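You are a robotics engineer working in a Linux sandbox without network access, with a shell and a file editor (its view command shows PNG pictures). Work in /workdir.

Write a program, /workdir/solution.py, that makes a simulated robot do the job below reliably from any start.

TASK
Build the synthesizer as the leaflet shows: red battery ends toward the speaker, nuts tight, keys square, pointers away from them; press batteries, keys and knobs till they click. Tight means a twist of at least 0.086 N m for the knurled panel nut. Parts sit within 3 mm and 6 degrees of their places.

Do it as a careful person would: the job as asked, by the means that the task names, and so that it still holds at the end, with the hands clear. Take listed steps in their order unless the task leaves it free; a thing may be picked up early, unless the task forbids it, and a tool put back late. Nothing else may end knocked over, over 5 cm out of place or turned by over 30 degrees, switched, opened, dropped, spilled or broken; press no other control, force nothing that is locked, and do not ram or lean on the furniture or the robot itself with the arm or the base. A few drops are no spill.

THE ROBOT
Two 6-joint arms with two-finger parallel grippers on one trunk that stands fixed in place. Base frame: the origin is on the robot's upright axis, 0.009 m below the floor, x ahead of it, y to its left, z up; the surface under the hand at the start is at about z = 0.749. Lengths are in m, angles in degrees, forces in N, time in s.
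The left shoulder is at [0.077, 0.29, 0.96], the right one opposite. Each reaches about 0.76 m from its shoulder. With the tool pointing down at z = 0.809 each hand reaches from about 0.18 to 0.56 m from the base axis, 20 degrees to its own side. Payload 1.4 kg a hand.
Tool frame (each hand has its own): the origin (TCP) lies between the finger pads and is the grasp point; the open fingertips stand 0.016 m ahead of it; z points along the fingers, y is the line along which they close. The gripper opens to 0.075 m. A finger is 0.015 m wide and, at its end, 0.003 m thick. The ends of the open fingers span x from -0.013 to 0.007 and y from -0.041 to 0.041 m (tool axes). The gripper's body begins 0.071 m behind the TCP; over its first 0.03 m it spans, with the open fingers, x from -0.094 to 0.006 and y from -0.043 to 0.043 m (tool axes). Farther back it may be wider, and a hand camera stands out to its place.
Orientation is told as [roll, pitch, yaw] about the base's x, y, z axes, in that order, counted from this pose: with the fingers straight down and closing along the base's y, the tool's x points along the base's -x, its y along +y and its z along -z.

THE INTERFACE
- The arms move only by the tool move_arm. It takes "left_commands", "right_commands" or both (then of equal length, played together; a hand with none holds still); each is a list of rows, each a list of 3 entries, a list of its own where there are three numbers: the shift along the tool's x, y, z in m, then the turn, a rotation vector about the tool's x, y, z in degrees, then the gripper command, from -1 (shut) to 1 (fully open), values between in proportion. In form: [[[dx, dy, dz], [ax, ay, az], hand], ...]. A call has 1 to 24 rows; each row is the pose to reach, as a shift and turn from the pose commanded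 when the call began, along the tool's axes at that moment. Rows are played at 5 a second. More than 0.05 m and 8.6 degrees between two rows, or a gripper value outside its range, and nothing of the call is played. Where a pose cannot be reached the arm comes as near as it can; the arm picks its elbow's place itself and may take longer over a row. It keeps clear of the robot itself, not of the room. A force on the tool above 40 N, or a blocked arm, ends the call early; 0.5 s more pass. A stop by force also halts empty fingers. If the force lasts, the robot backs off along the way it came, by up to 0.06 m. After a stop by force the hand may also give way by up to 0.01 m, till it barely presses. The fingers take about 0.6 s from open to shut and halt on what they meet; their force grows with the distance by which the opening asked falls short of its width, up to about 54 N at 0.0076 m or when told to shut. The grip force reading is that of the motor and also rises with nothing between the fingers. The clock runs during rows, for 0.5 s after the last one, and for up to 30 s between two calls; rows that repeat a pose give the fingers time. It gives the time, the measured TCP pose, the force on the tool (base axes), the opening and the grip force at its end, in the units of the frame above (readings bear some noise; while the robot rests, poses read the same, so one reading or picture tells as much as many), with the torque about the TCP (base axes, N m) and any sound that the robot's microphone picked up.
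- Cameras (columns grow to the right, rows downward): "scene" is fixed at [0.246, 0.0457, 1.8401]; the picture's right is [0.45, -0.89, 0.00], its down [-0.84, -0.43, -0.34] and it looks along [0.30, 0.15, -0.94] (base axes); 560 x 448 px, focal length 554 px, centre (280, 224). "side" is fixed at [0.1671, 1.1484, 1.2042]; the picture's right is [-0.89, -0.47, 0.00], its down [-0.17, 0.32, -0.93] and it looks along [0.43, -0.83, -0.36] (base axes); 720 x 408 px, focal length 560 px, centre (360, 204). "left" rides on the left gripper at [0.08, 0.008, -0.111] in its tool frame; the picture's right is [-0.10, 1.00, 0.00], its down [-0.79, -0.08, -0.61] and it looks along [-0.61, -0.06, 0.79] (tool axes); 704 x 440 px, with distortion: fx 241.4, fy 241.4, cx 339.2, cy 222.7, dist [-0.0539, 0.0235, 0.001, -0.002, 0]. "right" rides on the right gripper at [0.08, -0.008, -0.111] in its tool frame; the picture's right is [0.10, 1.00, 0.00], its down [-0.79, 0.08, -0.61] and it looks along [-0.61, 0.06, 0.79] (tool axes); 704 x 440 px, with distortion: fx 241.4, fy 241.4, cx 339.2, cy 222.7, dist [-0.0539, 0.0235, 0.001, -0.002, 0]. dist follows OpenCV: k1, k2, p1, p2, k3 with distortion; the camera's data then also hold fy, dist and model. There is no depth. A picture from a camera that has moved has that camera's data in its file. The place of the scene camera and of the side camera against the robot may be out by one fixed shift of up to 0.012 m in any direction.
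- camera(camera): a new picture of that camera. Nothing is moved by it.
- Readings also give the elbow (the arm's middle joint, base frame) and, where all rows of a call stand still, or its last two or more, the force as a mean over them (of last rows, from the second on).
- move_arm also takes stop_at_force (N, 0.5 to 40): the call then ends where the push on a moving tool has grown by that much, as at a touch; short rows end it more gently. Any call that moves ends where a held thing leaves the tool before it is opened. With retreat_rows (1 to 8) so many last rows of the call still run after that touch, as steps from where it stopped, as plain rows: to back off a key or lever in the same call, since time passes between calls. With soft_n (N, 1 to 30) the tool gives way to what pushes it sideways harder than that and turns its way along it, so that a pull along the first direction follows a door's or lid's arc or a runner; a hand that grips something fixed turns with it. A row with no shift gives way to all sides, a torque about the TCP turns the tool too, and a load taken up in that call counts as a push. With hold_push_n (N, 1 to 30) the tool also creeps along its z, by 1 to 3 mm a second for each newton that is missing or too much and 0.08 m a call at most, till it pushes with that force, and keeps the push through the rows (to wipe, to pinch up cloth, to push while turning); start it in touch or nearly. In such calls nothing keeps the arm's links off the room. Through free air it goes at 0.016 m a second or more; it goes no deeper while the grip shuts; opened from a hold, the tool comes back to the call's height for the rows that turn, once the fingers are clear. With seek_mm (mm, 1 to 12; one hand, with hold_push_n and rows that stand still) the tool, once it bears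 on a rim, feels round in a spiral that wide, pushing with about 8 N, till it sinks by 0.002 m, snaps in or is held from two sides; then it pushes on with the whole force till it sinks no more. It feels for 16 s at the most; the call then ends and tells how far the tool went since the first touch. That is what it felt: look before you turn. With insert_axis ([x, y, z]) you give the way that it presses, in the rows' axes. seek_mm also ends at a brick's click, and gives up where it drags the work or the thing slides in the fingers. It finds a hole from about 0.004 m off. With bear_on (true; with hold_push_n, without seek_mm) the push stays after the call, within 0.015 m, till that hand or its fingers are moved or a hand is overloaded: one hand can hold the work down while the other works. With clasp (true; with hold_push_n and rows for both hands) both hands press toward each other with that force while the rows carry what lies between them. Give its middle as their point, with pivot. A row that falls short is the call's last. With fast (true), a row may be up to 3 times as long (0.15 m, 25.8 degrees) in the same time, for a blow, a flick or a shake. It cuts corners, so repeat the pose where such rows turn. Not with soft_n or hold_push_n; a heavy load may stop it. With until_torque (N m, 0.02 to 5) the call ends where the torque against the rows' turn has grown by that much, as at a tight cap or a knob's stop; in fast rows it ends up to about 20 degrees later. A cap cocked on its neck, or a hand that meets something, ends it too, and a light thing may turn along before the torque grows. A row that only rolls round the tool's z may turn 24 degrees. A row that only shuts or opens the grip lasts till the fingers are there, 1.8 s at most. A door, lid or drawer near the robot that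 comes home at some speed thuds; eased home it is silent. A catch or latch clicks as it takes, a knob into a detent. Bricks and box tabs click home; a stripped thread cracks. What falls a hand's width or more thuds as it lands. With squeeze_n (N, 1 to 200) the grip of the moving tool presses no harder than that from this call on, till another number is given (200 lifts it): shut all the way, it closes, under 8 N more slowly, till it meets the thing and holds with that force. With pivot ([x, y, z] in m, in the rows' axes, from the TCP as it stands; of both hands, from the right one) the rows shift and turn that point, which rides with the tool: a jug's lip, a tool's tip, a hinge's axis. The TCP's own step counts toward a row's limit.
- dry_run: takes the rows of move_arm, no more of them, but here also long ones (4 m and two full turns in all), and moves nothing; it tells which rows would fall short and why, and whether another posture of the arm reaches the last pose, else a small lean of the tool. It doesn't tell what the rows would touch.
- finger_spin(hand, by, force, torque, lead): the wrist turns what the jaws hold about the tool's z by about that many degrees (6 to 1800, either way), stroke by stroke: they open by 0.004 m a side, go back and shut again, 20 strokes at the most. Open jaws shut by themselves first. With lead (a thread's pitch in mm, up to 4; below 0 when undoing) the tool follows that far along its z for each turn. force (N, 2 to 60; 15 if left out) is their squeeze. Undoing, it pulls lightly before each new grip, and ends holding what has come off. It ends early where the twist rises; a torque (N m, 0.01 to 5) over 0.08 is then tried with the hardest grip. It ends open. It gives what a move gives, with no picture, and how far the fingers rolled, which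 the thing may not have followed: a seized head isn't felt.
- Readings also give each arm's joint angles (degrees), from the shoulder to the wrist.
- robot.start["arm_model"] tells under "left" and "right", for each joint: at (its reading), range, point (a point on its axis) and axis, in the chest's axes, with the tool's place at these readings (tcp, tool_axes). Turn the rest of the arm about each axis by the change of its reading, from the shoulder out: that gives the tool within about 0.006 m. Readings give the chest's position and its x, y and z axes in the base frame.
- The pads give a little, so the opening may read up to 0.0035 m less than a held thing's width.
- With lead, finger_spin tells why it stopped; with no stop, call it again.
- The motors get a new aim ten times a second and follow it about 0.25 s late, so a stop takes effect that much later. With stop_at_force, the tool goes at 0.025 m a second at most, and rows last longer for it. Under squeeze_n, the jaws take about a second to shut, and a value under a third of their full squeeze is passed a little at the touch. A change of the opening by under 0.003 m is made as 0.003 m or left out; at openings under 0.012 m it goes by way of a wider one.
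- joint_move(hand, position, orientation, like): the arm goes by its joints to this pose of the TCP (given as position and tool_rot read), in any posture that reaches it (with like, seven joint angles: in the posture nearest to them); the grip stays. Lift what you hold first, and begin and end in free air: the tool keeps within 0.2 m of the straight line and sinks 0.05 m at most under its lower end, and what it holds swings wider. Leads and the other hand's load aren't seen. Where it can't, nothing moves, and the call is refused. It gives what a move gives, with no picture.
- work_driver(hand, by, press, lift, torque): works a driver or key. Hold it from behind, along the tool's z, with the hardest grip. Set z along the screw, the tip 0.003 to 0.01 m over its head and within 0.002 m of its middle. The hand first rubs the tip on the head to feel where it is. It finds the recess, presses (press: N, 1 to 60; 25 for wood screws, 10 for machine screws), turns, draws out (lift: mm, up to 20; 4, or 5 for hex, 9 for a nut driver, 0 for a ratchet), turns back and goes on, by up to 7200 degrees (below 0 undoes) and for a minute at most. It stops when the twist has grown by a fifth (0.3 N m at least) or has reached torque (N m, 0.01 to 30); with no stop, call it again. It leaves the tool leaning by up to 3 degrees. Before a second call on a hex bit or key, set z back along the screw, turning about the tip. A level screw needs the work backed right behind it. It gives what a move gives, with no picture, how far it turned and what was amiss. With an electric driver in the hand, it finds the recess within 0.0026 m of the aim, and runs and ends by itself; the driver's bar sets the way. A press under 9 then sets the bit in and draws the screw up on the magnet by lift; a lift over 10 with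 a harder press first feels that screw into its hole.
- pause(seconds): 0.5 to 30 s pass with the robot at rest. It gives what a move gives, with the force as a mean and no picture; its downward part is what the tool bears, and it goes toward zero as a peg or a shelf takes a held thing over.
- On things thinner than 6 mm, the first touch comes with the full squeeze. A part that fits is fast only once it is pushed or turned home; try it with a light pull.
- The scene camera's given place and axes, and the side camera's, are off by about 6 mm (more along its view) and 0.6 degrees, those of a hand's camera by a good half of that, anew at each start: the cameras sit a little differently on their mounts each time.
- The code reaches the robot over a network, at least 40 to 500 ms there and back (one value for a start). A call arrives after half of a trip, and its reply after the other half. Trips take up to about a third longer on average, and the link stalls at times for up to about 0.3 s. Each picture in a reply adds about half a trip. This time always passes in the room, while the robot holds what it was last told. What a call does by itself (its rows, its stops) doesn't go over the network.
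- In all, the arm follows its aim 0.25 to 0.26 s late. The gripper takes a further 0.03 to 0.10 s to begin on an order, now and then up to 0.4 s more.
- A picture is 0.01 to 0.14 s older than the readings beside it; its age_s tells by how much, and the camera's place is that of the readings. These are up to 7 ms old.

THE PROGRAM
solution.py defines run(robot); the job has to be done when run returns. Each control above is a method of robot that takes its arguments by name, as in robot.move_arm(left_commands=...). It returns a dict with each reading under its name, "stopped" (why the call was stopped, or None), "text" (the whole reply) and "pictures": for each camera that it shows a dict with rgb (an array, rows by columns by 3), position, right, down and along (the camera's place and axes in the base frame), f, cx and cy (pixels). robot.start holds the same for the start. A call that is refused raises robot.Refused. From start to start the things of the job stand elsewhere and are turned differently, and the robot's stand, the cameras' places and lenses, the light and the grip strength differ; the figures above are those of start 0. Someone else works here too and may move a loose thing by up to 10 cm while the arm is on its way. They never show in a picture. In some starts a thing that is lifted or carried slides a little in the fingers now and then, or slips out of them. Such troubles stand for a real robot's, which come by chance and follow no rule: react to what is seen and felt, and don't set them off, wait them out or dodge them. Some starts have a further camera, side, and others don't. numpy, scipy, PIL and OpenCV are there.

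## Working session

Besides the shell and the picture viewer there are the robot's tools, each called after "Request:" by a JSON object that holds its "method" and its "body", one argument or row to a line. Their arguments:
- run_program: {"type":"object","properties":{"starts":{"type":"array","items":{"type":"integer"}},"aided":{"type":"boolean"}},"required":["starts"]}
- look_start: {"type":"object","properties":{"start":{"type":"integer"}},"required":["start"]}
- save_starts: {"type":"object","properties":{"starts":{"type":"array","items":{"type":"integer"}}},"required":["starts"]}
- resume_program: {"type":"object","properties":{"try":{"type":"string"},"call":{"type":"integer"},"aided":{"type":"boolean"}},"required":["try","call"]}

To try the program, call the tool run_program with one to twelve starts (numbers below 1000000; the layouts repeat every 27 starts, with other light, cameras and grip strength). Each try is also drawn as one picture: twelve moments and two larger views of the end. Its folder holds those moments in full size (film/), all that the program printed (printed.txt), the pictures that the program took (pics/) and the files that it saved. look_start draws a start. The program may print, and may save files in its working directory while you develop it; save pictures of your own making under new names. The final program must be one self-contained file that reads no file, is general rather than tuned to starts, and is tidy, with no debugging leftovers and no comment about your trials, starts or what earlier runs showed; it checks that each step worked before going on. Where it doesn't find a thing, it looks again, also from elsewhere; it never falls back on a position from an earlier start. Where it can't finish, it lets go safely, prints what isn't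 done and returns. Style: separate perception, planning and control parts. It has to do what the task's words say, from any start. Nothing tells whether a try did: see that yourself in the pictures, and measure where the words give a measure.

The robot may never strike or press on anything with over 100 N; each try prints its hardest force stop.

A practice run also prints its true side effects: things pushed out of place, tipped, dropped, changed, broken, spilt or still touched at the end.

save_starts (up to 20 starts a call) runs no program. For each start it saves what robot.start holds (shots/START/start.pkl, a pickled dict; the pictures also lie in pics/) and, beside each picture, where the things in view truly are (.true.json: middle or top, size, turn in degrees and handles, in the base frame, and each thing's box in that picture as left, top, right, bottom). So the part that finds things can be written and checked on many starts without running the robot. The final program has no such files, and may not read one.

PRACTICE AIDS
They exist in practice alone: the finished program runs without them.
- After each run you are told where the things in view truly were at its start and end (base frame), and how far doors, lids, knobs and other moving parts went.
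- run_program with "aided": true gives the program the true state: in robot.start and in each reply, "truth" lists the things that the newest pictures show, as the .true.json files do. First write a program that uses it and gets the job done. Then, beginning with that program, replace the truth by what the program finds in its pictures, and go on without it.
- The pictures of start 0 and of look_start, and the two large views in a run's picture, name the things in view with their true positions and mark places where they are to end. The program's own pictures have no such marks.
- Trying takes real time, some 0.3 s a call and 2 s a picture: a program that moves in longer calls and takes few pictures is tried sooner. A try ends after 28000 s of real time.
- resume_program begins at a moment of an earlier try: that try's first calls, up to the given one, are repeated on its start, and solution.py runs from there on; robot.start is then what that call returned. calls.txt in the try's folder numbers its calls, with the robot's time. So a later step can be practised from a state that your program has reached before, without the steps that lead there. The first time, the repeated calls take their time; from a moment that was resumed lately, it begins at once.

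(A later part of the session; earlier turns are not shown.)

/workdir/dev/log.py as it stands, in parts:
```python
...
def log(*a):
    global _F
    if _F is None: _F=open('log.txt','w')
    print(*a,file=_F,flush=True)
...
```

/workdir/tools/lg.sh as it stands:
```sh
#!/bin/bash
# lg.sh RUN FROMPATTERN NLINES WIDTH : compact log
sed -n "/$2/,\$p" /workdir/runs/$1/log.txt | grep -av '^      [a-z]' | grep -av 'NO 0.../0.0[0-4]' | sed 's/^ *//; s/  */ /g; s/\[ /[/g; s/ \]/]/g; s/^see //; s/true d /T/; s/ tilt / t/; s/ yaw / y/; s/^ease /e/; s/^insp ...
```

Request:
{"method": "run_program", "body": {
  "starts": [44,45,46,48,50,51,52,53,55,63],
  "aided": true
}}

```text
start 44: the program ran to its end; ended at 813 s after 372 calls; force stops 0; side effects: none; picture: runs/025_start44/film.png
truly, at the start (base frame, m): synthesizer plinth middle [0.517, 0.168, 0.778], turned -3.0 degrees; speaker middle [0.497, 0.412, 0.76], turned 127.0 degrees; circuit board middle [0.664, 0.512, 0.776], turned -90.0 degrees; front panel middle [0.64, -0.06, 0.765], turned -97.0 degrees; battery middle [0.467, 0.568, 0.756], turned -28.0 degrees; battery middle [0.439, 0.546, 0.752], turned -106.0 degrees; knurled panel nut middle [0.393, -0.035, 0.752], turned -143.0 degrees; knurled panel nut middle [0.453, -0.113, 0.76], turned 177.0 degrees; key cap middle [0.595, 0.058, 0.76], turned -140.0 degrees; key cap middle [0.571, 0.01, 0.76], turned -165.0 degrees; key cap middle [0.56, -0.05, 0.76], turned -97.0 degrees; key cap middle [0.554, -0.1, 0.76], turned -97.0 degrees; key cap middle [0.548, -0.15, 0.76], turned -97.0 degrees; red knob middle [0.483, -0.183, 0.754], turned 13.0 degrees; yellow knob middle [0.516, 0.017, 0.761], turned 28.0 degrees; green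 knob middle [0.349, 0.03, 0.753], turned 33.0 degrees
truly, at the end (base frame, m): synthesizer plinth middle [0.416, 0.274, 0.778], turned -75.0 degrees; speaker middle [0.434, 0.208, 0.773], turned 128.0 degrees; circuit board middle [0.416, 0.275, 0.8], turned -75.0 degrees; front panel middle [0.524, -0.115, 0.755], turned -143.0 degrees; battery middle [0.397, 0.342, 0.775], turned -75.0 degrees; battery middle [0.414, 0.282, 0.775], turned -75.0 degrees; knurled panel nut middle [0.393, -0.035, 0.752], turned -143.0 degrees; knurled panel nut middle [0.448, -0.109, 0.76], turned -168.0 degrees; key cap middle [0.594, 0.058, 0.76], turned -140.0 degrees; key cap middle [0.57, 0.01, 0.76], turned -166.0 degrees; key cap middle [0.55, -0.045, 0.76], turned -129.0 degrees; key cap middle [0.509, -0.079, 0.76], turned -143.0 degrees; key cap middle [0.468, -0.109, 0.76], turned -143.0 degrees; red knob middle [0.43, -0.214, 0.754], turned -143.0 degrees; yellow knob middle [0.516, 0.017, 0.761], turned 28.0 degrees; green knob middle [0.349, 0.03, 0.753], turned 33.0 degrees
Stopped: the front panel can't be brought home. Not done: front panel, nut, nut, red knob, yellow knob, green knob, blue knob, key, key, key, key, key

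start 45: the program ran to its end; ended at 2115 s after 906 calls; force stops 0; side effects: none; picture: runs/025_start45/film.png
truly, at the start (base frame, m): synthesizer plinth middle [0.373, 0.179, 0.765], turned 158.0 degrees; speaker middle [0.375, 0.576, 0.75], turned -20.0 degrees; circuit board middle [0.589, 0.493, 0.757], turned 95.0 degrees; front panel middle [0.559, -0.079, 0.751], turned -92.0 degrees; battery middle [0.486, 0.534, 0.747], turned -166.0 degrees; battery middle [0.304, 0.496, 0.739], turned 151.0 degrees; knurled panel nut middle [0.344, -0.061, 0.746], turned 9.0 degrees; knurled panel nut middle [0.208, -0.02, 0.738], turned 149.0 degrees; key cap middle [0.495, 0.034, 0.746], turned -172.0 degrees; key cap middle [0.481, -0.026, 0.746], turned -92.0 degrees; key cap middle [0.479, -0.076, 0.746], turned -92.0 degrees; key cap middle [0.477, -0.126, 0.746], turned -92.0 degrees; key cap middle [0.481, -0.158, 0.746], turned -170.0 degrees; red knob middle [0.427, 0.034, 0.748], turned -128.0 degrees; yellow knob middle [0.33, -0.113, 0.748], turned 68.0 degrees; green knob middle [0.392, -0.19, 0.748], turned -77.0 degrees
truly, at the end (base frame, m): synthesizer plinth middle [0.282, 0.233, 0.765], turned -90.0 degrees; speaker middle [0.282, 0.165, 0.76], turned -22.0 degrees; circuit board middle [0.281, 0.233, 0.786], turned -90.0 degrees; front panel middle [0.282, 0.234, 0.785], turned -90.0 degrees; battery middle [0.281, 0.303, 0.761], turned -90.0 degrees; battery middle [0.282, 0.241, 0.761], turned -89.0 degrees; knurled panel nut middle [0.282, 0.115, 0.793], turned -64.0 degrees; knurled panel nut middle [0.281, 0.351, 0.793], turned -146.0 degrees; key cap middle [0.267, 0.313, 0.795], turned -89.0 degrees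; key cap middle [0.267, 0.273, 0.795], turned -89.0 degrees; key cap middle [0.267, 0.233, 0.795], turned 1.0 degrees; key cap middle [0.267, 0.193, 0.795], turned -89.0 degrees; key cap middle [0.268, 0.153, 0.795], turned -87.0 degrees; red knob middle [0.294, 0.293, 0.795], turned -90.0 degrees; yellow knob middle [0.294, 0.253, 0.795], turned -90.0 degrees; green knob middle [0.294, 0.213, 0.795], turned -89.0 degrees

start 46: the program ran to its end; ended at 2101 s after 916 calls; force stops 0; side effects: none; picture: runs/025_start46/film.png
truly, at the start (base frame, m): synthesizer plinth middle [0.405, 0.155, 0.765], turned -5.0 degrees; speaker middle [0.476, 0.36, 0.75], turned 164.0 degrees; circuit board middle [0.656, 0.427, 0.762], turned -98.0 degrees; front panel middle [0.573, -0.121, 0.751], turned -102.0 degrees; battery middle [0.511, 0.551, 0.747], turned 8.0 degrees; battery middle [0.392, 0.394, 0.739], turned -41.0 degrees; knurled panel nut middle [0.341, -0.13, 0.746], turned -92.0 degrees; knurled panel nut middle [0.451, -0.019, 0.746], turned 68.0 degrees; key cap middle [0.516, -0.007, 0.746], turned -102.0 degrees; key cap middle [0.505, -0.055, 0.746], turned -102.0 degrees; key cap middle [0.495, -0.104, 0.746], turned -102.0 degrees; key cap middle [0.484, -0.153, 0.746], turned -102.0 degrees; key cap middle [0.55, 0.029, 0.742], turned 142.0 degrees; red knob middle [0.477, 0.013, 0.748], turned -124.0 degrees; yellow knob middle [0.465, -0.209, 0.748], turned -101.0 degrees; green knob middle [0.382, -0.108, 0.748], turned 49.0 degrees
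truly, at the end (base frame, m): synthesizer plinth middle [0.313, 0.128, 0.765], turned -104.0 degrees; speaker middle [0.297, 0.062, 0.76], turned -117.0 degrees; circuit board middle [0.313, 0.128, 0.786], turned -104.0 degrees; front panel middle [0.313, 0.128, 0.785], turned -104.0 degrees; battery middle [0.33, 0.196, 0.761], turned -104.0 degrees; battery middle [0.315, 0.136, 0.761], turned -104.0 degrees; knurled panel nut middle [0.284, 0.014, 0.793], turned -170.0 degrees; knurled panel nut middle [0.342, 0.242, 0.793], turned -36.0 degrees; key cap middle [0.309, 0.17, 0.795], turned 166.0 degrees; key cap middle [0.299, 0.132, 0.795], turned -13.0 degrees; key cap middle [0.289, 0.093, 0.795], turned 166.0 degrees; key cap middle [0.28, 0.054, 0.795], turned -104.0 degrees; key cap middle [0.319, 0.209, 0.795], turned 166.0 degrees; red knob middle [0.34, 0.183, 0.795], turned -106.0 degrees; yellow knob middle [0.33, 0.144, 0.795], turned -103.0 degrees; green knob middle [0.32, 0.106, 0.795], turned -104.0 degrees

start 48: the program ran to its end; ended at 2116 s after 896 calls; force stops 0; side effects: none; picture: runs/025_start48/film.png
truly, at the start (base frame, m): synthesizer plinth middle [0.464, 0.23, 0.763], turned -166.0 degrees; speaker middle [0.495, 0.557, 0.748], turned -50.0 degrees; circuit board middle [0.662, 0.589, 0.758], turned -79.0 degrees; front panel middle [0.588, -0.142, 0.75], turned -103.0 degrees; battery middle [0.475, 0.433, 0.745], turned 151.0 degrees; battery middle [0.488, 0.476, 0.745], turned 156.0 degrees; knurled panel nut middle [0.456, 0.011, 0.745], turned 121.0 degrees; knurled panel nut middle [0.443, -0.178, 0.745], turned -99.0 degrees; key cap middle [0.546, -0.004, 0.745], turned -42.0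 degrees; key cap middle [0.521, -0.076, 0.745], turned -103.0 degrees; key cap middle [0.509, -0.136, 0.745], turned -3.0 degrees; key cap middle [0.523, -0.174, 0.745], turned -10.0 degrees; key cap middle [0.493, -0.232, 0.745], turned -64.0 degrees; red knob middle [0.338, -0.095, 0.739], turned -117.0 degrees; yellow knob middle [0.35, -0.172, 0.746], turned -48.0 degrees; green knob middle [0.381, -0.136, 0.746], turned 78.0 degrees
truly, at the end (base frame, m): synthesizer plinth middle [0.329, 0.104, 0.763], turned -106.0 degrees; speaker middle [0.31, 0.038, 0.758], turned 59.0 degrees; circuit board middle [0.328, 0.104, 0.785], turned -106.0 degrees; front panel middle [0.329, 0.105, 0.784], turned -106.0 degrees; battery middle [0.331, 0.112, 0.759], turned -106.0 degrees; battery middle [0.347, 0.171, 0.76], turned -106.0 degrees; knurled panel nut middle [0.36, 0.218, 0.792], turned -137.0 degrees; knurled panel nut middle [0.297, -0.01, 0.792], turned -156.0 degrees; key cap middle [0.337, 0.185, 0.794], turned -15.0 degrees; key cap middle [0.326, 0.146, 0.794], turned -15.0 degrees; key cap middle [0.315, 0.108, 0.794], turned 75.0 degrees; key cap middle [0.304, 0.069, 0.794], turned -105.0 degrees; key cap middle [0.293, 0.031, 0.794], turned -15.0 degrees; red knob middle [0.357, 0.158, 0.794], turned -107.0 degrees; yellow knob middle [0.346, 0.12, 0.794], turned -105.0 degrees; green knob middle [0.335, 0.081, 0.794], turned -104.0 degrees

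start 50: the program ran to its end; ended at 2554 s after 1088 calls; force stops 0; side effects: none; picture: runs/025_start50/film.png
truly, at the start (base frame, m): synthesizer plinth middle [0.397, 0.181, 0.771], turned 2.0 degrees; speaker middle [0.459, 0.482, 0.748], turned -10.0 degrees; circuit board middle [0.657, 0.361, 0.768], turned -69.0 degrees; front panel middle [0.58, -0.14, 0.758], turned -102.0 degrees; battery middle [0.515, 0.582, 0.753], turned -80.0 degrees; battery middle [0.537, 0.367, 0.758], turned -89.0 degrees; knurled panel nut middle [0.473, -0.082, 0.753], turned -25.0 degrees; knurled panel nut middle [0.5, -0.028, 0.753], turned -90.0 degrees; key cap middle [0.47, 0.03, 0.745], turned -61.0 degrees; key cap middle [0.512, -0.075, 0.753], turned -102.0 degrees; key cap middle [0.496, -0.139, 0.753], turned 80.0 degrees; key cap middle [0.492, -0.173, 0.753], turned -102.0 degrees; key cap middle [0.481, -0.266, 0.745], turned -94.0 degrees; red knob middle [0.429, -0.265, 0.747], turned 175.0 degrees; yellow knob middle [0.323, -0.073, 0.746], turned 94.0 degrees; green knob middle [0.372, -0.208, 0.754], turned -75.0 degrees
truly, at the end (base frame, m): synthesizer plinth middle [0.365, 0.2, 0.771], turned -91.0 degrees; speaker middle [0.364, 0.132, 0.766], turned 18.0 degrees; circuit board middle [0.365, 0.199, 0.792], turned -91.0 degrees; front panel middle [0.364, 0.2, 0.791], turned -91.0 degrees; battery middle [0.365, 0.27, 0.767], turned -91.0 degrees; battery middle [0.365, 0.208, 0.768], turned -91.0 degrees; knurled panel nut middle [0.363, 0.082, 0.799], turned 137.0 degrees; knurled panel nut middle [0.366, 0.318, 0.799], turned -15.0 degrees; key cap middle [0.352, 0.279, 0.801], turned 89.0 degrees; key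 cap middle [0.351, 0.239, 0.801], turned -1.0 degrees; key cap middle [0.351, 0.199, 0.801], turned -1.0 degrees; key cap middle [0.35, 0.159, 0.801], turned 89.0 degrees; key cap middle [0.35, 0.119, 0.801], turned -91.0 degrees; red knob middle [0.379, 0.259, 0.802], turned -91.0 degrees; yellow knob middle [0.378, 0.219, 0.802], turned -90.0 degrees; green knob middle [0.378, 0.179, 0.802], turned -92.0 degrees

start 51: the program ran to its end; ended at 2347 s after 962 calls; force stops 0; side effects: none; picture: runs/025_start51/film.png
truly, at the start (base frame, m): synthesizer plinth middle [0.397, 0.223, 0.768], turned 145.0 degrees; speaker middle [0.257, 0.397, 0.745], turned 2.0 degrees; circuit board middle [0.592, 0.449, 0.765], turned -95.0 degrees; front panel middle [0.526, -0.146, 0.755], turned -100.0 degrees; battery middle [0.484, 0.576, 0.75], turned 104.0 degrees; battery middle [0.506, 0.34, 0.75], turned -24.0 degrees; knurled panel nut middle [0.323, -0.019, 0.75], turned 104.0 degrees; knurled panel nut middle [0.324, -0.209, 0.75], turned 155.0 degrees; key cap middle [0.492, -0.013, 0.75], turned 110.0 degrees; key cap middle [0.456, -0.083, 0.75], turned -100.0 degrees; key cap middle [0.448, -0.132, 0.75], turned -100.0 degrees; key cap middle [0.464, -0.186, 0.75], turned -163.0 degrees; key cap middle [0.451, -0.229, 0.75], turned -99.0 degrees; red knob middle [0.236, -0.087, 0.743], turned 49.0 degrees; yellow knob middle [0.211, -0.001, 0.743], turned 79.0 degrees; green knob middle [0.347, 0.028, 0.743], turned 9.0 degrees
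truly, at the end (base frame, m): synthesizer plinth middle [0.31, 0.211, 0.768], turned -92.0 degrees; speaker middle [0.308, 0.144, 0.763], turned -73.0 degrees; circuit board middle [0.31, 0.212, 0.789], turned -92.0 degrees; front panel middle [0.31, 0.212, 0.788], turned -92.0 degrees; battery middle [0.312, 0.281, 0.765], turned -91.0 degrees; battery middle [0.31, 0.219, 0.765], turned -92.0 degrees; knurled panel nut middle [0.313, 0.329, 0.796], turned 100.0 degrees; knurled panel nut middle [0.306, 0.093, 0.796], turned 99.0 degrees; key cap middle [0.298, 0.292, 0.798], turned -92.0 degrees; key cap middle [0.297, 0.252, 0.798], turned -2.0 degrees; key cap middle [0.296, 0.212, 0.798], turned -2.0 degrees; key cap middle [0.295, 0.172, 0.798], turned 178.0 degrees; key cap middle [0.294, 0.132, 0.798], turned -4.0 degrees; red knob middle [0.324, 0.271, 0.799], turned -93.0 degrees; yellow knob middle [0.323, 0.231, 0.799], turned -90.0 degrees; green knob middle [0.322, 0.191, 0.799], turned -91.0 degrees

start 52: the program ran to its end; ended at 2126 s after 956 calls; force stops 0; side effects: none; picture: runs/025_start52/film.png
truly, at the start (base frame, m): synthesizer plinth middle [0.476, 0.232, 0.764], turned 22.0 degrees; speaker middle [0.495, 0.545, 0.749], turned -127.0 degrees; circuit board middle [0.569, 0.587, 0.761], turned -93.0 degrees; front panel middle [0.573, -0.03, 0.75], turned -94.0 degrees; battery middle [0.4, 0.715, 0.746], turned -65.0 degrees; battery middle [0.399, 0.597, 0.746], turned -96.0 degrees; knurled panel nut middle [0.348, -0.085, 0.745], turned 8.0 degrees; knurled panel nut middle [0.432, 0.013, 0.745], turned -112.0 degrees; key cap middle [0.529, 0.092, 0.745], turned 66.0 degrees; key cap middle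 [0.497, 0.026, 0.745], turned -94.0 degrees; key cap middle [0.517, -0.019, 0.745], turned -121.0 degrees; key cap middle [0.511, -0.069, 0.745], turned 100.0 degrees; key cap middle [0.499, -0.148, 0.745], turned 56.0 degrees; red knob middle [0.45, -0.135, 0.747], turned 69.0 degrees; yellow knob middle [0.397, -0.138, 0.747], turned -153.0 degrees; green knob middle [0.276, 0.096, 0.739], turned 130.0 degrees
truly, at the end (base frame, m): synthesizer plinth middle [0.306, 0.293, 0.764], turned -89.0 degrees; speaker middle [0.307, 0.224, 0.759], turned 119.0 degrees; circuit board middle [0.306, 0.292, 0.785], turned -89.0 degrees; front panel middle [0.306, 0.293, 0.784], turned -89.0 degrees; battery middle [0.305, 0.363, 0.76], turned -89.0 degrees; battery middle [0.306, 0.301, 0.761], turned -90.0 degrees; knurled panel nut middle [0.307, 0.175, 0.792], turned -56.0 degrees; knurled panel nut middle [0.305, 0.411, 0.792], turned 176.0 degrees; key cap middle [0.291, 0.372, 0.794], turned -179.0 degrees; key cap middle [0.292, 0.332, 0.794], turned -89.0 degrees; key cap middle [0.292, 0.292, 0.794], turned -89.0 degrees; key cap middle [0.293, 0.252, 0.794], turned -89.0 degrees; key cap middle [0.293, 0.212, 0.794], turned -180.0 degrees; red knob middle [0.318, 0.353, 0.795], turned -88.0 degrees; yellow knob middle [0.319, 0.313, 0.795], turned -88.0 degrees; green knob middle [0.319, 0.273, 0.795], turned -88.0 degrees

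start 53: the program ran to its end; ended at 503 s after 252 calls; force stops 0; side effects: none; picture: runs/025_start53/film.png
truly, at the start (base frame, m): synthesizer plinth middle [0.448, 0.224, 0.783], turned -168.0 degrees; speaker middle [0.522, 0.383, 0.768], turned -2.0 degrees; circuit board middle [0.73, 0.545, 0.778], turned -92.0 degrees; front panel middle [0.625, -0.108, 0.769], turned -103.0 degrees; battery middle [0.648, 0.541, 0.765], turned 75.0 degrees; battery middle [0.492, 0.527, 0.757], turned -101.0 degrees; knurled panel nut middle [0.453, 0.066, 0.764], turned -99.0 degrees; knurled panel nut middle [0.467, -0.186, 0.764], turned -99.0 degrees; key cap middle [0.592, -0.001, 0.764], turned 6.0 degrees; key cap middle [0.559, -0.04, 0.764], turned -103.0 degrees; key cap middle [0.547, -0.089, 0.764], turned -103.0 degrees; key cap middle [0.52, -0.225, 0.76], turned -99.0 degrees; key cap middle [0.541, -0.176, 0.764], turned -114.0 degrees; red knob middle [0.466, -0.058, 0.766], turned -65.0 degrees; yellow knob middle [0.387, -0.04, 0.759], turned 84.0 degrees; green knob middle [0.387, -0.165, 0.766], turned -116.0 degrees
truly, at the end (base frame, m): synthesizer plinth middle [0.326, 0.03, 0.783], turned -105.0 degrees; speaker middle [0.521, 0.383, 0.768], turned -2.0 degrees; circuit board middle [0.73, 0.546, 0.778], turned -93.0 degrees; front panel middle [0.625, -0.108, 0.769], turned -103.0 degrees; battery middle [0.647, 0.541, 0.765], turned 75.0 degrees; battery middle [0.492, 0.527, 0.757], turned -101.0 degrees; knurled panel nut middle [0.453, 0.066, 0.764], turned -99.0 degrees; knurled panel nut middle [0.467, -0.186, 0.764], turned -99.0 degrees; key cap middle [0.592, -0.001, 0.764], turned 6.0 degrees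; key cap middle [0.559, -0.04, 0.764], turned -103.0 degrees; key cap middle [0.547, -0.089, 0.764], turned -103.0 degrees; key cap middle [0.52, -0.225, 0.76], turned -99.0 degrees; key cap middle [0.541, -0.176, 0.764], turned -114.0 degrees; red knob middle [0.466, -0.058, 0.766], turned -65.0 degrees; yellow knob middle [0.387, -0.04, 0.759], turned 84.0 degrees; green knob middle [0.387, -0.165, 0.766], turned -116.0 degrees
Stopped: the battery isn't to be found. Not done: battery, battery, speaker, circuit board, front panel, nut, nut, red knob, yellow knob, green knob, blue knob, key, key, key, key, key

start 55: the program ran to its end; ended at 2546 s after 1044 calls; force stops 0; side effects: none; picture: runs/025_start55/film.png
truly, at the start (base frame, m): synthesizer plinth middle [0.47, 0.173, 0.775], turned -15.0 degrees; speaker middle [0.555, 0.404, 0.76], turned 165.0 degrees; circuit board middle [0.675, 0.399, 0.768], turned -111.0 degrees; front panel middle [0.574, -0.118, 0.762], turned -101.0 degrees; battery middle [0.544, 0.566, 0.757], turned 64.0 degrees; battery middle [0.457, 0.389, 0.757], turned -177.0 degrees; knurled panel nut middle [0.35, -0.159, 0.757], turned -2.0 degrees; knurled panel nut middle [0.336, -0.047, 0.75], turned 86.0 degrees; key cap middle [0.522, -0.093, 0.757], turned 119.0 degrees; key cap middle [0.402, 0.059, 0.752], turned 64.0 degrees; key cap middle [0.528, -0.043, 0.757], turned 105.0 degrees; key cap middle [0.486, -0.152, 0.757], turned -101.0 degrees; key cap middle [0.476, -0.201, 0.757], turned -101.0 degrees; red knob middle [0.503, 0.049, 0.751], turned 175.0 degrees; yellow knob middle [0.269, -0.11, 0.75], turned -107.0 degrees; green knob middle [0.468, -0.06, 0.758], turned -65.0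 degrees
truly, at the end (base frame, m): synthesizer plinth middle [0.341, 0.241, 0.775], turned -92.0 degrees; speaker middle [0.339, 0.173, 0.77], turned 36.0 degrees; circuit board middle [0.342, 0.242, 0.796], turned -92.0 degrees; front panel middle [0.341, 0.242, 0.795], turned -92.0 degrees; battery middle [0.343, 0.311, 0.772], turned -92.0 degrees; battery middle [0.341, 0.249, 0.772], turned -92.0 degrees; knurled panel nut middle [0.337, 0.123, 0.803], turned 121.0 degrees; knurled panel nut middle [0.345, 0.359, 0.803], turned 76.0 degrees; key cap middle [0.328, 0.242, 0.806], turned 178.0 degrees; key cap middle [0.33, 0.322, 0.806], turned 178.0 degrees; key cap middle [0.329, 0.282, 0.806], turned 178.0 degrees; key cap middle [0.326, 0.202, 0.806], turned 88.0 degrees; key cap middle [0.325, 0.162, 0.806], turned 178.0 degrees; red knob middle [0.356, 0.301, 0.806], turned -91.0 degrees; yellow knob middle [0.355, 0.261, 0.806], turned -91.0 degrees; green knob middle [0.354, 0.221, 0.806], turned -92.0 degrees

start 63: the program ran to its end; ended at 2592 s after 1051 calls; force stops 0; side effects: none; picture: runs/025_start63/film.png
truly, at the start (base frame, m): synthesizer plinth middle [0.383, 0.135, 0.769], turned 154.0 degrees; speaker middle [0.401, 0.417, 0.746], turned 10.0 degrees; circuit board middle [0.662, 0.419, 0.761], turned -112.0 degrees; front panel middle [0.634, -0.188, 0.755], turned -93.0 degrees; battery middle [0.382, 0.301, 0.743], turned 140.0 degrees; battery middle [0.436, 0.51, 0.751], turned 13.0 degrees; knurled panel nut middle [0.527, -0.109, 0.75], turned 116.0 degrees; knurled panel nut middle [0.34, -0.147, 0.742], turned -1.0 degrees; key cap middle [0.395, -0.033, 0.742], turned 46.0 degrees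; key cap middle [0.466, -0.036, 0.742], turned -159.0 degrees; key cap middle [0.554, -0.162, 0.75], turned 70.0 degrees; key cap middle [0.568, -0.059, 0.75], turned -17.0 degrees; key cap middle [0.539, -0.329, 0.745], turned -19.0 degrees; red knob middle [0.321, -0.045, 0.744], turned 80.0 degrees; yellow knob middle [0.453, -0.274, 0.752], turned 151.0 degrees; green knob middle [0.499, -0.325, 0.744], turned -80.0 degrees
truly, at the end (base frame, m): synthesizer plinth middle [0.336, 0.135, 0.769], turned -91.0 degrees; speaker middle [0.335, 0.067, 0.764], turned 44.0 degrees; circuit board middle [0.336, 0.135, 0.79], turned -91.0 degrees; front panel middle [0.336, 0.136, 0.789], turned -91.0 degrees; battery middle [0.336, 0.143, 0.765], turned -91.0 degrees; battery middle [0.337, 0.205, 0.765], turned -91.0 degrees; knurled panel nut middle [0.338, 0.253, 0.797], turned -175.0 degrees; knurled panel nut middle [0.334, 0.017, 0.797], turned -74.0 degrees; key cap middle [0.323, 0.215, 0.799], turned -1.0 degrees; key cap middle [0.323, 0.175, 0.799], turned 0.0 degrees; key cap middle [0.321, 0.095, 0.799], turned 89.0 degrees; key cap middle [0.322, 0.135, 0.799], turned 0.0 degrees; key cap middle [0.321, 0.055, 0.799], turned 89.0 degrees; red knob middle [0.35, 0.195, 0.799], turned -87.0 degrees; yellow knob middle [0.349, 0.155, 0.799], turned -90.0 degrees; green knob middle [0.349, 0.115, 0.799], turned -91.0 degrees
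```

```bash
cd /workdir && rm -rf runs/0*/pics; cat > tools/tri.sh <<'EOF'
#!/bin/bash
cd /workdir; for d in runs/$1*; do echo "== ${d#runs/} $(tail -1 $d/log.txt | cut -d' ' -f5-)"; grep -a '^!!\|^> survey\|^> push_home\|^Trace' $d/log.txt | tail -n +2 | sed 's/ Setback//; s/stopped in row.*the held thing left.*measured one/DROP/; s/ t[0-9]*$//; s/^!! //; s/^> //' | cut -c1-110 | tr '\n' ';'; echo; done
EOF
chmod +x tools/tri.sh; tools/tri.sh 025; tools/lg.sh 025_start44 'install front' 40 700
```

```text
== 025_start44 calls 372 time 812.5
install Lost the front panel can't be brought home #369;
== 025_start45 calls 906 time 2115.0
pick the key isn't where it was #733;push_home key #880;
== 025_start46 calls 916 time 2100.7
pick the speaker isn't where it was #125;
== 025_start48 calls 896 time 2115.5
pick the nut isn't where it was #367;push_home key #817;
== 025_start50 calls 1088 time 2554.0
pick the green knob isn't where it was #654;pick the key isn't well between the fingers #1034;push_home key #1065;
== 025_start51 calls 962 time 2347.0
push_home key #939;
== 025_start52 calls 956 time 2126.4
fit DROP #618;pick the blue knob isn't where it was #662;lay something lies under the key #844;
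== 025_start53 calls 252 time 502.8
pick the battery isn't where it was #78;pick the battery isn't where it was #88;pick the battery isn't where it was #98;pick the battery isn't where it was #108;pick the battery isn't where it was #118;pick the battery isn't where it was #128;pick the fingers don't get around the battery #145;survey #153;survey #201;inspect Lost the battery isn't to be found #249;
== 025_start55 calls 1044 time 2545.9
pick the battery isn't well between the fingers #85;pick the battery isn't well between the fingers #105;push_home red knob #607;pick the key isn't under the hand #805;pick the key isn't where it was #920;pick the key isn't under the hand #932;
== 025_start63 calls 1051 time 2591.8
fit DROP #149;

> install front panel #229 t486; 
> inspect front panel #229 t486; in table [643.3 -59.9 18.] [-96.9 -0.1 0.2][T[3.3 0.1 4.8] y0.1 t0]; 
> drag front panel Move(3.5 right w0 t40 x63 relay to [635. -63. 768.] -105) #235 t495; #238 panel 0.76/1.00; e8 [-2.1 -0.3 -3.6] ; e8 [1.1 1.1 3.4] ; #242 panel 0.69/1.00; e3 [3. -0.3 3.] ; 
> inspect front panel #248 t533; in table [630.5 -67.4 18.] [-101.2 -0.1 0.2][T[4.5 -1.4 4.8] y-0.2 t0]; 
> drag front panel Move(2.5 right w0 t40 x63 relay to [622. -71. 768.] -110) #254 t541; #256 panel 0.75/0.99; #258 panel 0.70/1.00; e3 [1.2 0.7 4.2] ; 
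> inspect front panel #264 t565; in table [624.8 -72.9 18.] [-112.4 -0. 0.2][T[3.8 -0.9 4.8] y0.6 t0]; 
> drag front panel Move(1.7 right w0 t35 x63 relay to [606. -80. 768.] -121) #270 t573; #272 panel 0.73/0.98; e8 [2.1 -0.4 1.4] ; #276 panel 0.72/0.99; e3 [2.2 0.2 3.] ; 
> inspect front panel #281 t600; sight key 0 0.70@536,-147,t0 0.27@591,-138,t0; in table [611.8 -79.9 13.] [-116.4 2.4 -0.6][T[3.8 -2.9 4.8] y-0.4 t3]; 
> drag front panel Move(3.0 right w0 t30 x61 relay to [593. -87. 763.] -125) #287 t608; #289 panel 0.76/0.98; e8 [2.2 -1.1 2.5] ; e8 [-0.9 0.7 -4.5] ; #293 panel 0.73/0.97; e3 [1.7 0.6 3.8] ; 
> inspect front panel #298 t638; sight key 0 0.83@541,-96,t0 0.78@517,-140,t0; sight key 0 0.75@517,-140,t0 0.34@566,-143,t0; in table [590.7 -86.6 8.5] [-119.7 -0. 0.][T[3.7 -2.6 5.3] y0.3 t0]; 
> drag front panel Move(5.7 right w0 t25 x61 relay to [572. -94. 759.] -128) #304 t646; #306 panel 0.74/0.96; #310 panel 0.75/0.95; e3 [5.3 1.6 4.7] ; 
> inspect front panel #315 t677; sight key 0 0.62@503,-132,t29 0.29@546,-150,t0; in table [575.5 -96.2 8.5] [-126. -0. 0.][T[4.5 -3.2 5.3] y0.0 t0]; 
> drag front panel Move(5.1 right w0 t20 x60 relay to [557. -104. 759.] -134) #321 t686; #323 panel 0.75/0.95; e8 [1.8 0.4 4.4] ; e8 [1.1 0.8 3.1] ; #327 panel 0.75/0.83; e3 [2.7 0.7 3.4] ; 
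> inspect front panel #333 t719; in table [558.4 -104.2 8.5] [-132.1 -0. 0.1][T[3.4 -2.2 5.3] y-0.1 t0]; 
> drag front panel Move(4.5 right w0 t15 x59 relay to [540. -111. 759.] -141) #339 t728; #341 panel 0.72/0.93; e8 [2. 0.6 1.] ; e8 [-1.9 -1.5 -2.2] ; e8 [-1.4 -0.8 -1.6] ; #345 panel 0.71/0.72; e3 [5.2 0. 6.] ; 
> inspect front panel #351 t758; sight red knob 0 0.04@502,-155,t0 -0.05@487,-185,t0; sight red knob 40 -0.05@487,-185,t0; sight key 0 0.34@535,-168,t64 0.24@507,-96,t31; sight key 40 0.14@503,-155,t0 0.06@503,-132,t0; in table [543.3 -110.2 8.5] [-137.5 -0. 0.1][T[3.3 -2.2 5.3] y-0.5 t0]; 
> drag front panel Move(5.3 right w0 t15 x59 relay to [525. -117. 759.] -146) #357 t767; #359 panel 0.65/0.62; #363 panel 0.70/0.47; e3 [3.9 1.1 4.6] ; 
!! install Lost the front panel can't be brought home #369; 
LEFT 12; mem 268 cpu 82 calls 372 time 812.5; 
```

```bash
cd /workdir && grep -a 'long_thing\|^> \|sight battery\|sight speaker\|tray in\|battery in\|board in' runs/025_start53/log.txt | cut -c1-200 | head -60
```

```text
> bring_plinth 25 #2 t4
> inspect plinth #2 t4
> survey #2 t4
   long_thing True left tray in table [665.7 470.6   0. ] [-16.8   0.    0. ]
   long_thing True plinth in table [445.4 225.    0. ] [-167.7    0.     0. ]
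   long_thing True circuit board in table [723.6 549.9  15.8] [-91.2  -6.7  -2.4]
   long_thing True right tray in table [528.3 -80.3   0. ] [-14.2   0.    0. ]
   long_thing True front panel in table [ 619.4 -100.5   17.6] [-102.4    0.    -0.4]
     sight speaker 0 0.78@517,386,t0 0.20@382,-165,t90
     sight battery 0 0.64@484,529,t4 0.50@642,546,t0 -0.00@386,-166,t0
      left tray in table [661.3 471.7   0. ] [-16.5   0.    0. ] 
      right tray in table [531.4 -83.6   0. ] [-13.1   0.    0. ] 
      battery in table [484.5 528.8   7.4] [-101.1   -4.     0. ] [true d [-7.5  1.8  4.5] yaw -0.1 tilt 9]
      battery in table [641.7 545.8  15.2] [75.8 -0.3  0. ] [true d [-6.3  4.8  4.4] yaw 0.8 tilt 9]
      circuit board in table [725.1 549.6  16.8] [-91.7  -6.9  -2.1] [true d [-4.9  4.6  4.9] yaw 0.3 tilt 7]
> pick plinth Move(1.2 left w21 t5 x8 final to [328.  24. 754.] -105) #50 t110
> lay plinth Move(1.2 left w21 t5 x8 final to [328.  24. 754.] -105) #58 t127
> inspect plinth #63 t139
> install battery  #70 t154
> inspect battery  #70 t154
     sight battery 0 0.70@643,546,t0 0.01@724,648,t8
   inspect  battery in table [643.3 546.4  14.9] [75.6 -0.5  0. ][true d [-4.7  5.4  4.1] yaw 0.6 tilt 9]
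> pick battery Move(8.6 left w50 t45 x0 relay to [400. 300. 761.] 30) #76 t166
> recover #78 t171
> inspect battery  #80 t174
     sight battery 0 0.59@642,546,t0 0.02@708,647,t8
   inspect  battery in table [642.2 546.3  15.6] [75.5 -0.3  0. ][true d [-5.8  5.3  4.9] yaw 0.5 tilt 9]
> pick battery Move(12.5 left w50 t45 x0 relay to [400. 300. 761.] 30) #86 t183
> recover #88 t188
> inspect battery  #90 t191
     sight battery 0 0.59@643,547,t0 -0.11@706,642,t19
   inspect  battery in table [643.1 546.8  15. ] [75.5 -0.3  0. ][true d [-4.9  5.8  4.2] yaw 0.5 tilt 9]
> pick battery Move(16.6 left w50 t45 x0 relay to [400. 300. 761.] 30) #96 t200
> recover #98 t205
> inspect battery  #100 t208
     sight battery 0 0.49@643,547,t1 -0.04@719,650,t8
   inspect  battery in table [643.1 546.9  14.8] [76.3 -1.2  0. ][true d [-4.9  5.9  4. ] yaw 1.3 tilt 9]
> pick battery Move(23.6 left w50 t45 x0 relay to [400. 300. 761.] 30) #106 t217
> recover #108 t222
> inspect battery  #110 t225
     sight battery 0 0.52@643,547,t1 0.02@709,646,t8
   inspect  battery in table [643.1 546.8  14.9] [75.8 -0.5  0. ][true d [-4.9  5.8  4.1] yaw 0.8 tilt 9]
> pick battery Move(24.6 left w50 t45 x0 relay to [400. 300. 761.] 30) #116 t234
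> recover #118 t240
> inspect battery  #120 t242
     sight battery 0 0.48@643,547,t0 0.04@720,648,t10
   inspect  battery in table [642.7 546.8  15.1] [74.9  0.2 -0. ][true d [-5.3  5.8  4.3] yaw -0.1 tilt 9]
> pick battery Move(28.7 left w50 t45 x0 relay to [400. 300. 761.] 30) #126 t252
> recover #128 t257
> inspect battery  #130 t260
     sight battery 0 -0.03@719,650,t13 -0.14@701,652,t0
     sight battery 14 0.50@642,546,t0 0.14@699,570,t4
   inspect  battery in table [641.7 546.2  15.8] [75.5 -0.2  0. ][true d [-6.3  5.2  5. ] yaw 0.5 tilt 9]
> pick battery Move(30.8 left w14 t41 x-6 final to [342. 100. 783.] -105) #136 t269
> recover #145 t291
> inspect battery  #147 t293
     sight battery 0 0.03@719,650,t13 -0.13@702,653,t0
     sight battery 14 0.16@711,609,t3 0.08@723,582,t20
> survey #153 t305
     sight speaker 0 0.76@516,387,t0 0.15@301,-38,t42
```

```bash
cd /workdir && cat tools/st.py; python tools/st.py 025_start53 78 138 150 152; tools/lg.sh 025_start53 'install batt' 40 420 | grep -a '^> pick'
```

```text
exec(open('/workdir/tools/replay.py').read())
import shutil,types
def snap(sc):
    names={id(b):i for i,b in enumerate(sc.belief.members)}
    return [sc.belief.covariance.copy()]+[(names.get(id(b.parent)),b.local.copy()) if hasattr(b,'local') else (b.errors.copy(),b.reading,b.opening) for b in sc.belief.members]
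def rebuild(run):
    """replays the run's own solution and stores the state before each picture"""
    os.makedirs('/tmp/rp',exist_ok=True); G={}; exec(open(f'/workdir/runs/{run}/solution.py').read(),G); R=Fake(run); f=open(f'/workdir/runs/{run}/states.pkl','wb'); o=G['Scene'].shot
    def shot(s,side,d): pickle.dump((R.n,snap(s)),f); return o(s,side,d)
    G['Scene'].shot=shot; os.chdir('/tmp/rp')
    try: G['main'](R)
    except End: pass
    os.chdir('/workdir'); f.close()
class Run:
    def __init__(s,run):
        s.start,s.R=records(run); p=f'/workdir/runs/{run}/states.pkl'
        if not os.path.exists(p): rebuild(run)
        f=open(p,'rb'); s.S={}
        try:
            while 1: n,x=pickle.load(f); s.S[n]=x
        except Exception: pass
        s.sc=Scene(s.start)
    def shot(s,n):
        side=s.R[n-1][1]['camera']; sh=s.sc.shot(side,decode(s.R[n-1][2])['pictures'][side]); i=s.sc.belief.members.index(s.sc.arms[side])
        sh=sh._replace(opening=s.S[n][i+1][2]); s.sc.mask_gripper(sh); return sh
    def at(s,n):
        sc=s.sc; S=s.S[n]; M=sc.belief.members
        for b,x in zip(M,S[1:]):
            if len(x)==2: b.parent=None if x[0] is None else M[x[0]]; b.local=x[1].copy()
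            else: b.read(x[1],x[2]); b.errors=x[0].copy(); b.correct(np.zeros(12))
        sc.belief.covariance=S[0].astype(float); sc.readings=[r[2] for r in s.R[:n] if r[0]!='camera'][-1]
        return s.shot(n)
    def truth(s,n): return s.R[n-1][2].get('truth')
if __name__=='__main__':
    ims=[];L=[]
    for a in sys.argv[1:]:
        if 'start' in a: r=Run(a); continue
        sh=r.at(int(a)); ims.append(draw(r.sc,sh,1.3)[:400]); L.append(a)
    mont(ims,'/tmp/a.png',2,1,L)
> pick battery Move(8.6 left w50 t45 x0 relay to [400. 300. 761.] 30) #76 t166; #78 battery NO 0.21/0.90; 
> pick battery Move(12.5 left w50 t45 x0 relay to [400. 300. 761.] 30) #86 t183; #88 battery NO 0.19/0.91; 
> pick battery Move(16.6 left w50 t45 x0 relay to [400. 300. 761.] 30) #96 t200; #98 battery NO 0.27/0.91; 
> pick battery Move(23.6 left w50 t45 x0 relay to [400. 300. 761.] 30) #106 t217; #108 battery NO 0.23/0.91; 
> pick battery Move(24.6 left w50 t45 x0 relay to [400. 300. 761.] 30) #116 t234; #118 battery NO 0.27/0.91; 
> pick battery Move(28.7 left w50 t45 x0 relay to [400. 300. 761.] 30) #126 t252; #128 battery NO 0.24/0.91; 
> pick battery Move(30.8 left w14 t41 x-6 final to [342. 100. 783.] -105) #136 t269; #138 battery 0.63/0.81; e8 [0.6 -0.3 2.] ; #142 battery 0.46/0.82; e8 [1.5 -1. 3.5] ; Traceback (most recent call last):
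  File "/workdir/tools/st.py", line 38, in <module>
    sh=r.at(int(a)); ims.append(draw(r.sc,sh,1.3)[:400]); L.append(a)
  File "/workdir/tools/st.py", line 27, in at
    sc=s.sc; S=s.S[n]; M=sc.belief.members
               ~~~^^^
KeyError: 150
```

View /tmp/a.png

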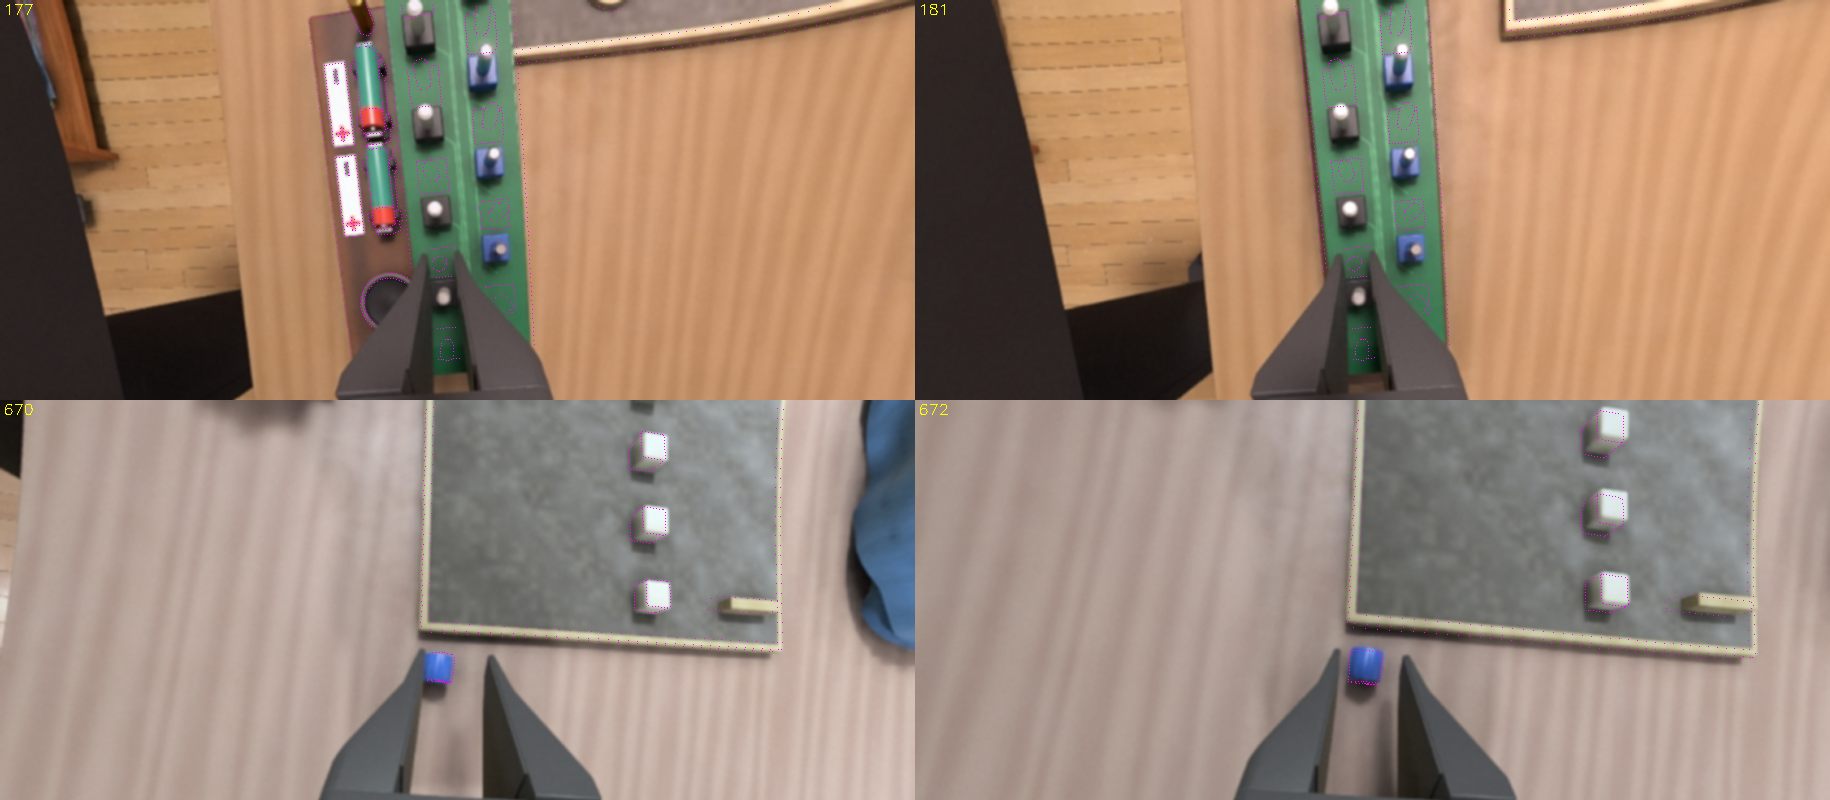

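```bash
cd /workdir && sed -i 's/        sh=r.at(int(a)); ims.append/        a=str(min(r.S,key=lambda k:abs(k-int(a)))); sh=r.at(int(a)); ims.append/' tools/st.py; python tools/st.py 025_start53 78 138 149 151; grep -a -A8 '#142 battery' runs/025_start53/log.txt | cut -c1-200
```

```text
     see #142 battery 0.46/0.82
   ease 8 [ 1.5 -1.   3.5] 
!! pick Setback the fingers don't get around the battery #145
> recover #145 t291
> inspect battery  #147 t293
     sight battery 0 0.03@719,650,t13 -0.13@702,653,t0
     sight battery 14 0.16@711,609,t3 0.08@723,582,t20
> survey #153 t305
     sight speaker 0 0.76@516,387,t0 0.15@301,-38,t42
```

View /tmp/a.png

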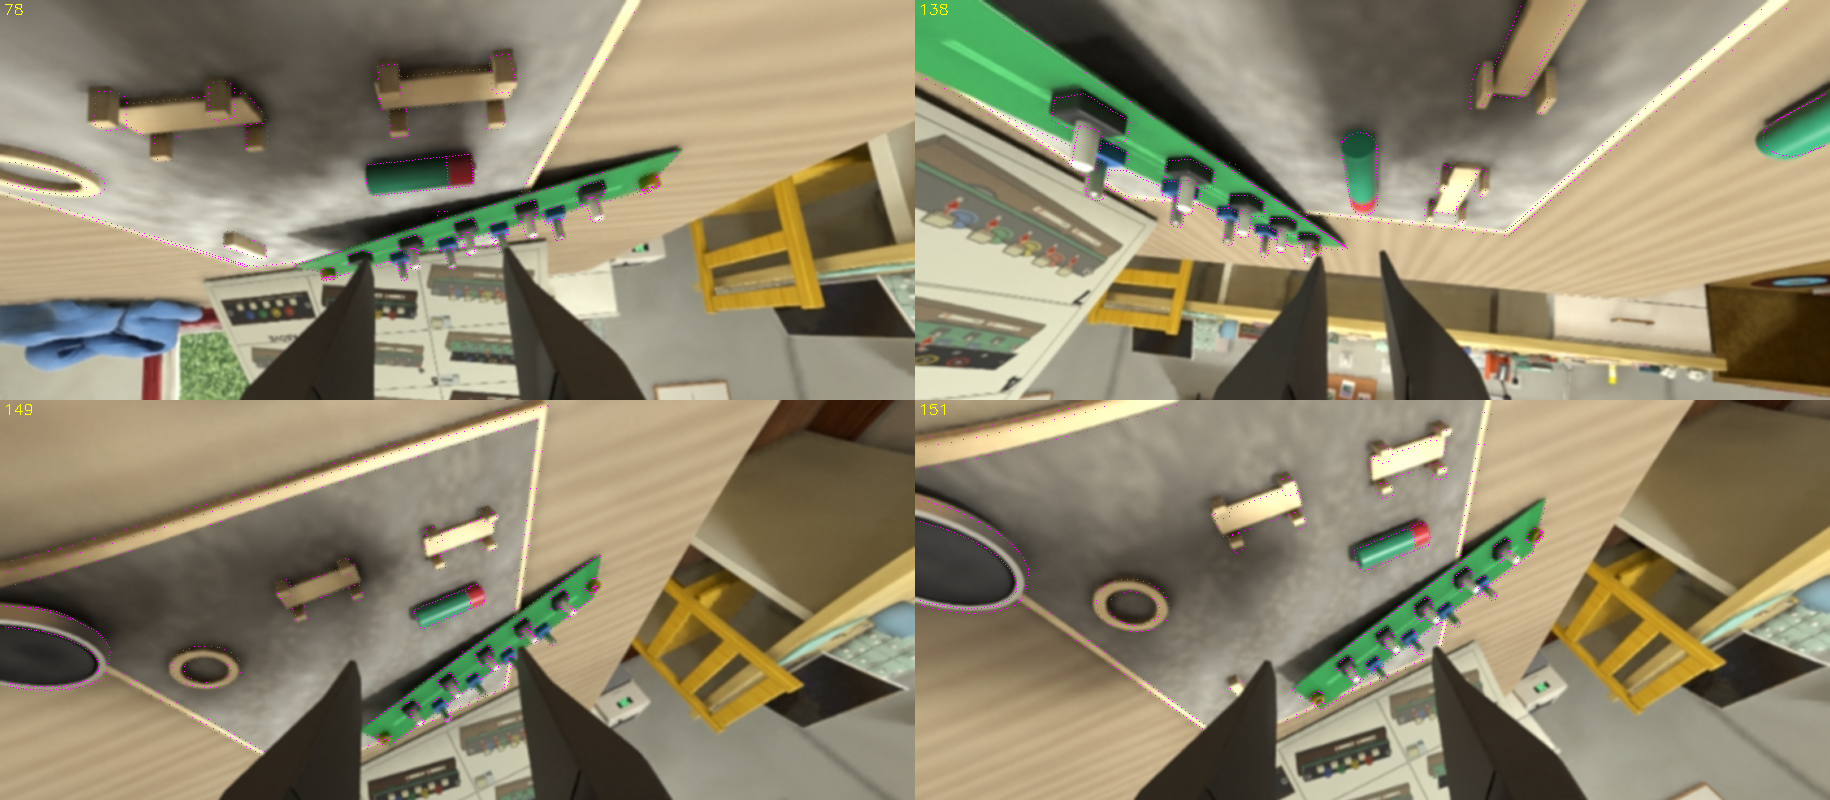

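```bash
cd /workdir && python tools/st.py 025_start44 233 268 285 302; cat tools/plan0.py | head -30; cat tools/replay.py | head -60
```

```text
exec(open('/workdir/tools/lib.py').read())
def scene_from_truth(i):
    sc=Scene(truth.start(i)); th=truth.things(i); z=tpose(th[[t['name'] for t in th].index('synthesizer plinth')])[2,3]
    sc.table.local=shift(z=z)
    for t in th:
        for b in sc.parts:
            if b.parent is None and b.name in t['name']: b.put(sc.table,shift(z=-z)@tpose(t),doubt(1,1)); break
    sc.trays[1].put(sc.table,sc.panel.local@turn(Z,90)@shift(-95.5,0,-18),doubt(1,1)); sc.trays[0].put(sc.table,sc.trays[1].local@shift(0,590),doubt(1,1))
    return sc
def say(sc,b,m):
    T=b.pose@m.grasp.grips; p=(m.grasp.grips@[0,0,12,1])[:2]
    return f"{m.side[0]}{'F' if m.final else 'r'} {m.cost:.1f} t{180-lean(T):.0f}"+(f" w{m.grasp.width:.0f} x{p[0]:.0f}" if b.kind in('board','panel') else '')
if __name__=='__main__':
  for i in map(int,sys.argv[1:]):
    sc=scene_from_truth(i); pl=Planner(sc); t0=time.time(); out=[]
    m=pl.next_move(sc.plinth,pl.work_places()); out.append(f'{m.goal[:2,3].round()} {heading(m.goal[:,0]):.0f} '+say(sc,sc.plinth,m)); sc.plinth.local=inv(sc.table.pose)@m.goal
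    RO=turn(Z,np.arange(0,360,15))
    for b,seat,sym in [(sc.board,shift(z=41),np.eye(4)),(sc.panel,shift(z=53),np.eye(4)),(sc.nuts[0],shift(-118,0,66),RO),(sc.knobs[0],shift(-60,13,64),np.eye(4)),(sc.keys[0],shift(0,-14,62),RO[::6])]:
        if b.parent is None: continue
        m=pl.next_move(b,combine(sc.plinth.pose,seat,sym)); out.append(b.kind[:2]+':'+say(sc,b,m)); b.put(sc.plinth,seat,doubt(1,1))
    print(i,' | '.join(out),f'{time.time()-t0:.0f}s',flush=True)
exec(open('/workdir/tools/lib.py').read())
def records(run):
    f=open(f'/workdir/runs/{run}/replies.pkl','rb'); S=pickle.load(f); R=[]
    try:
        while 1: R.append(pickle.load(f))
    except Exception: pass
    return S,R
def decode(r): return {**r,'pictures':{c:{**p,'rgb':cv2.imdecode(p['rgb'],1)} for c,p in r['pictures'].items()}}
class End(BaseException): pass
class Fake:
    class Refused(Exception): pass
    def __init__(s,run,upto=10**9): s.start,s.R=records(run); s.R=s.R[:upto]; s.n=0; s.last=s.start
    def __getattr__(s,name):
        def call(**kw):
            while name=='camera' and s.n<len(s.R) and s.R[s.n][0]!='camera': s.n+=1
            if s.n>=len(s.R): raise End
            if name!='camera' and s.R[s.n][0]=='camera': return s.last
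            r=s.R[s.n][2]; s.n+=1
            if isinstance(r,str): raise s.Refused(r)
            if name!='camera': s.last=r
            return decode(r)
        return call
def dev(*names):
    for n in names: exec(compile(open(f'/workdir/dev/{n}.py').read(),n,'exec'),globals())
def replay(run,upto=10**9):
    os.chdir(f'/workdir/runs/{run}')
    try: main(Fake(run,upto))
    except End: pass
    finally: os.chdir('/workdir')
```

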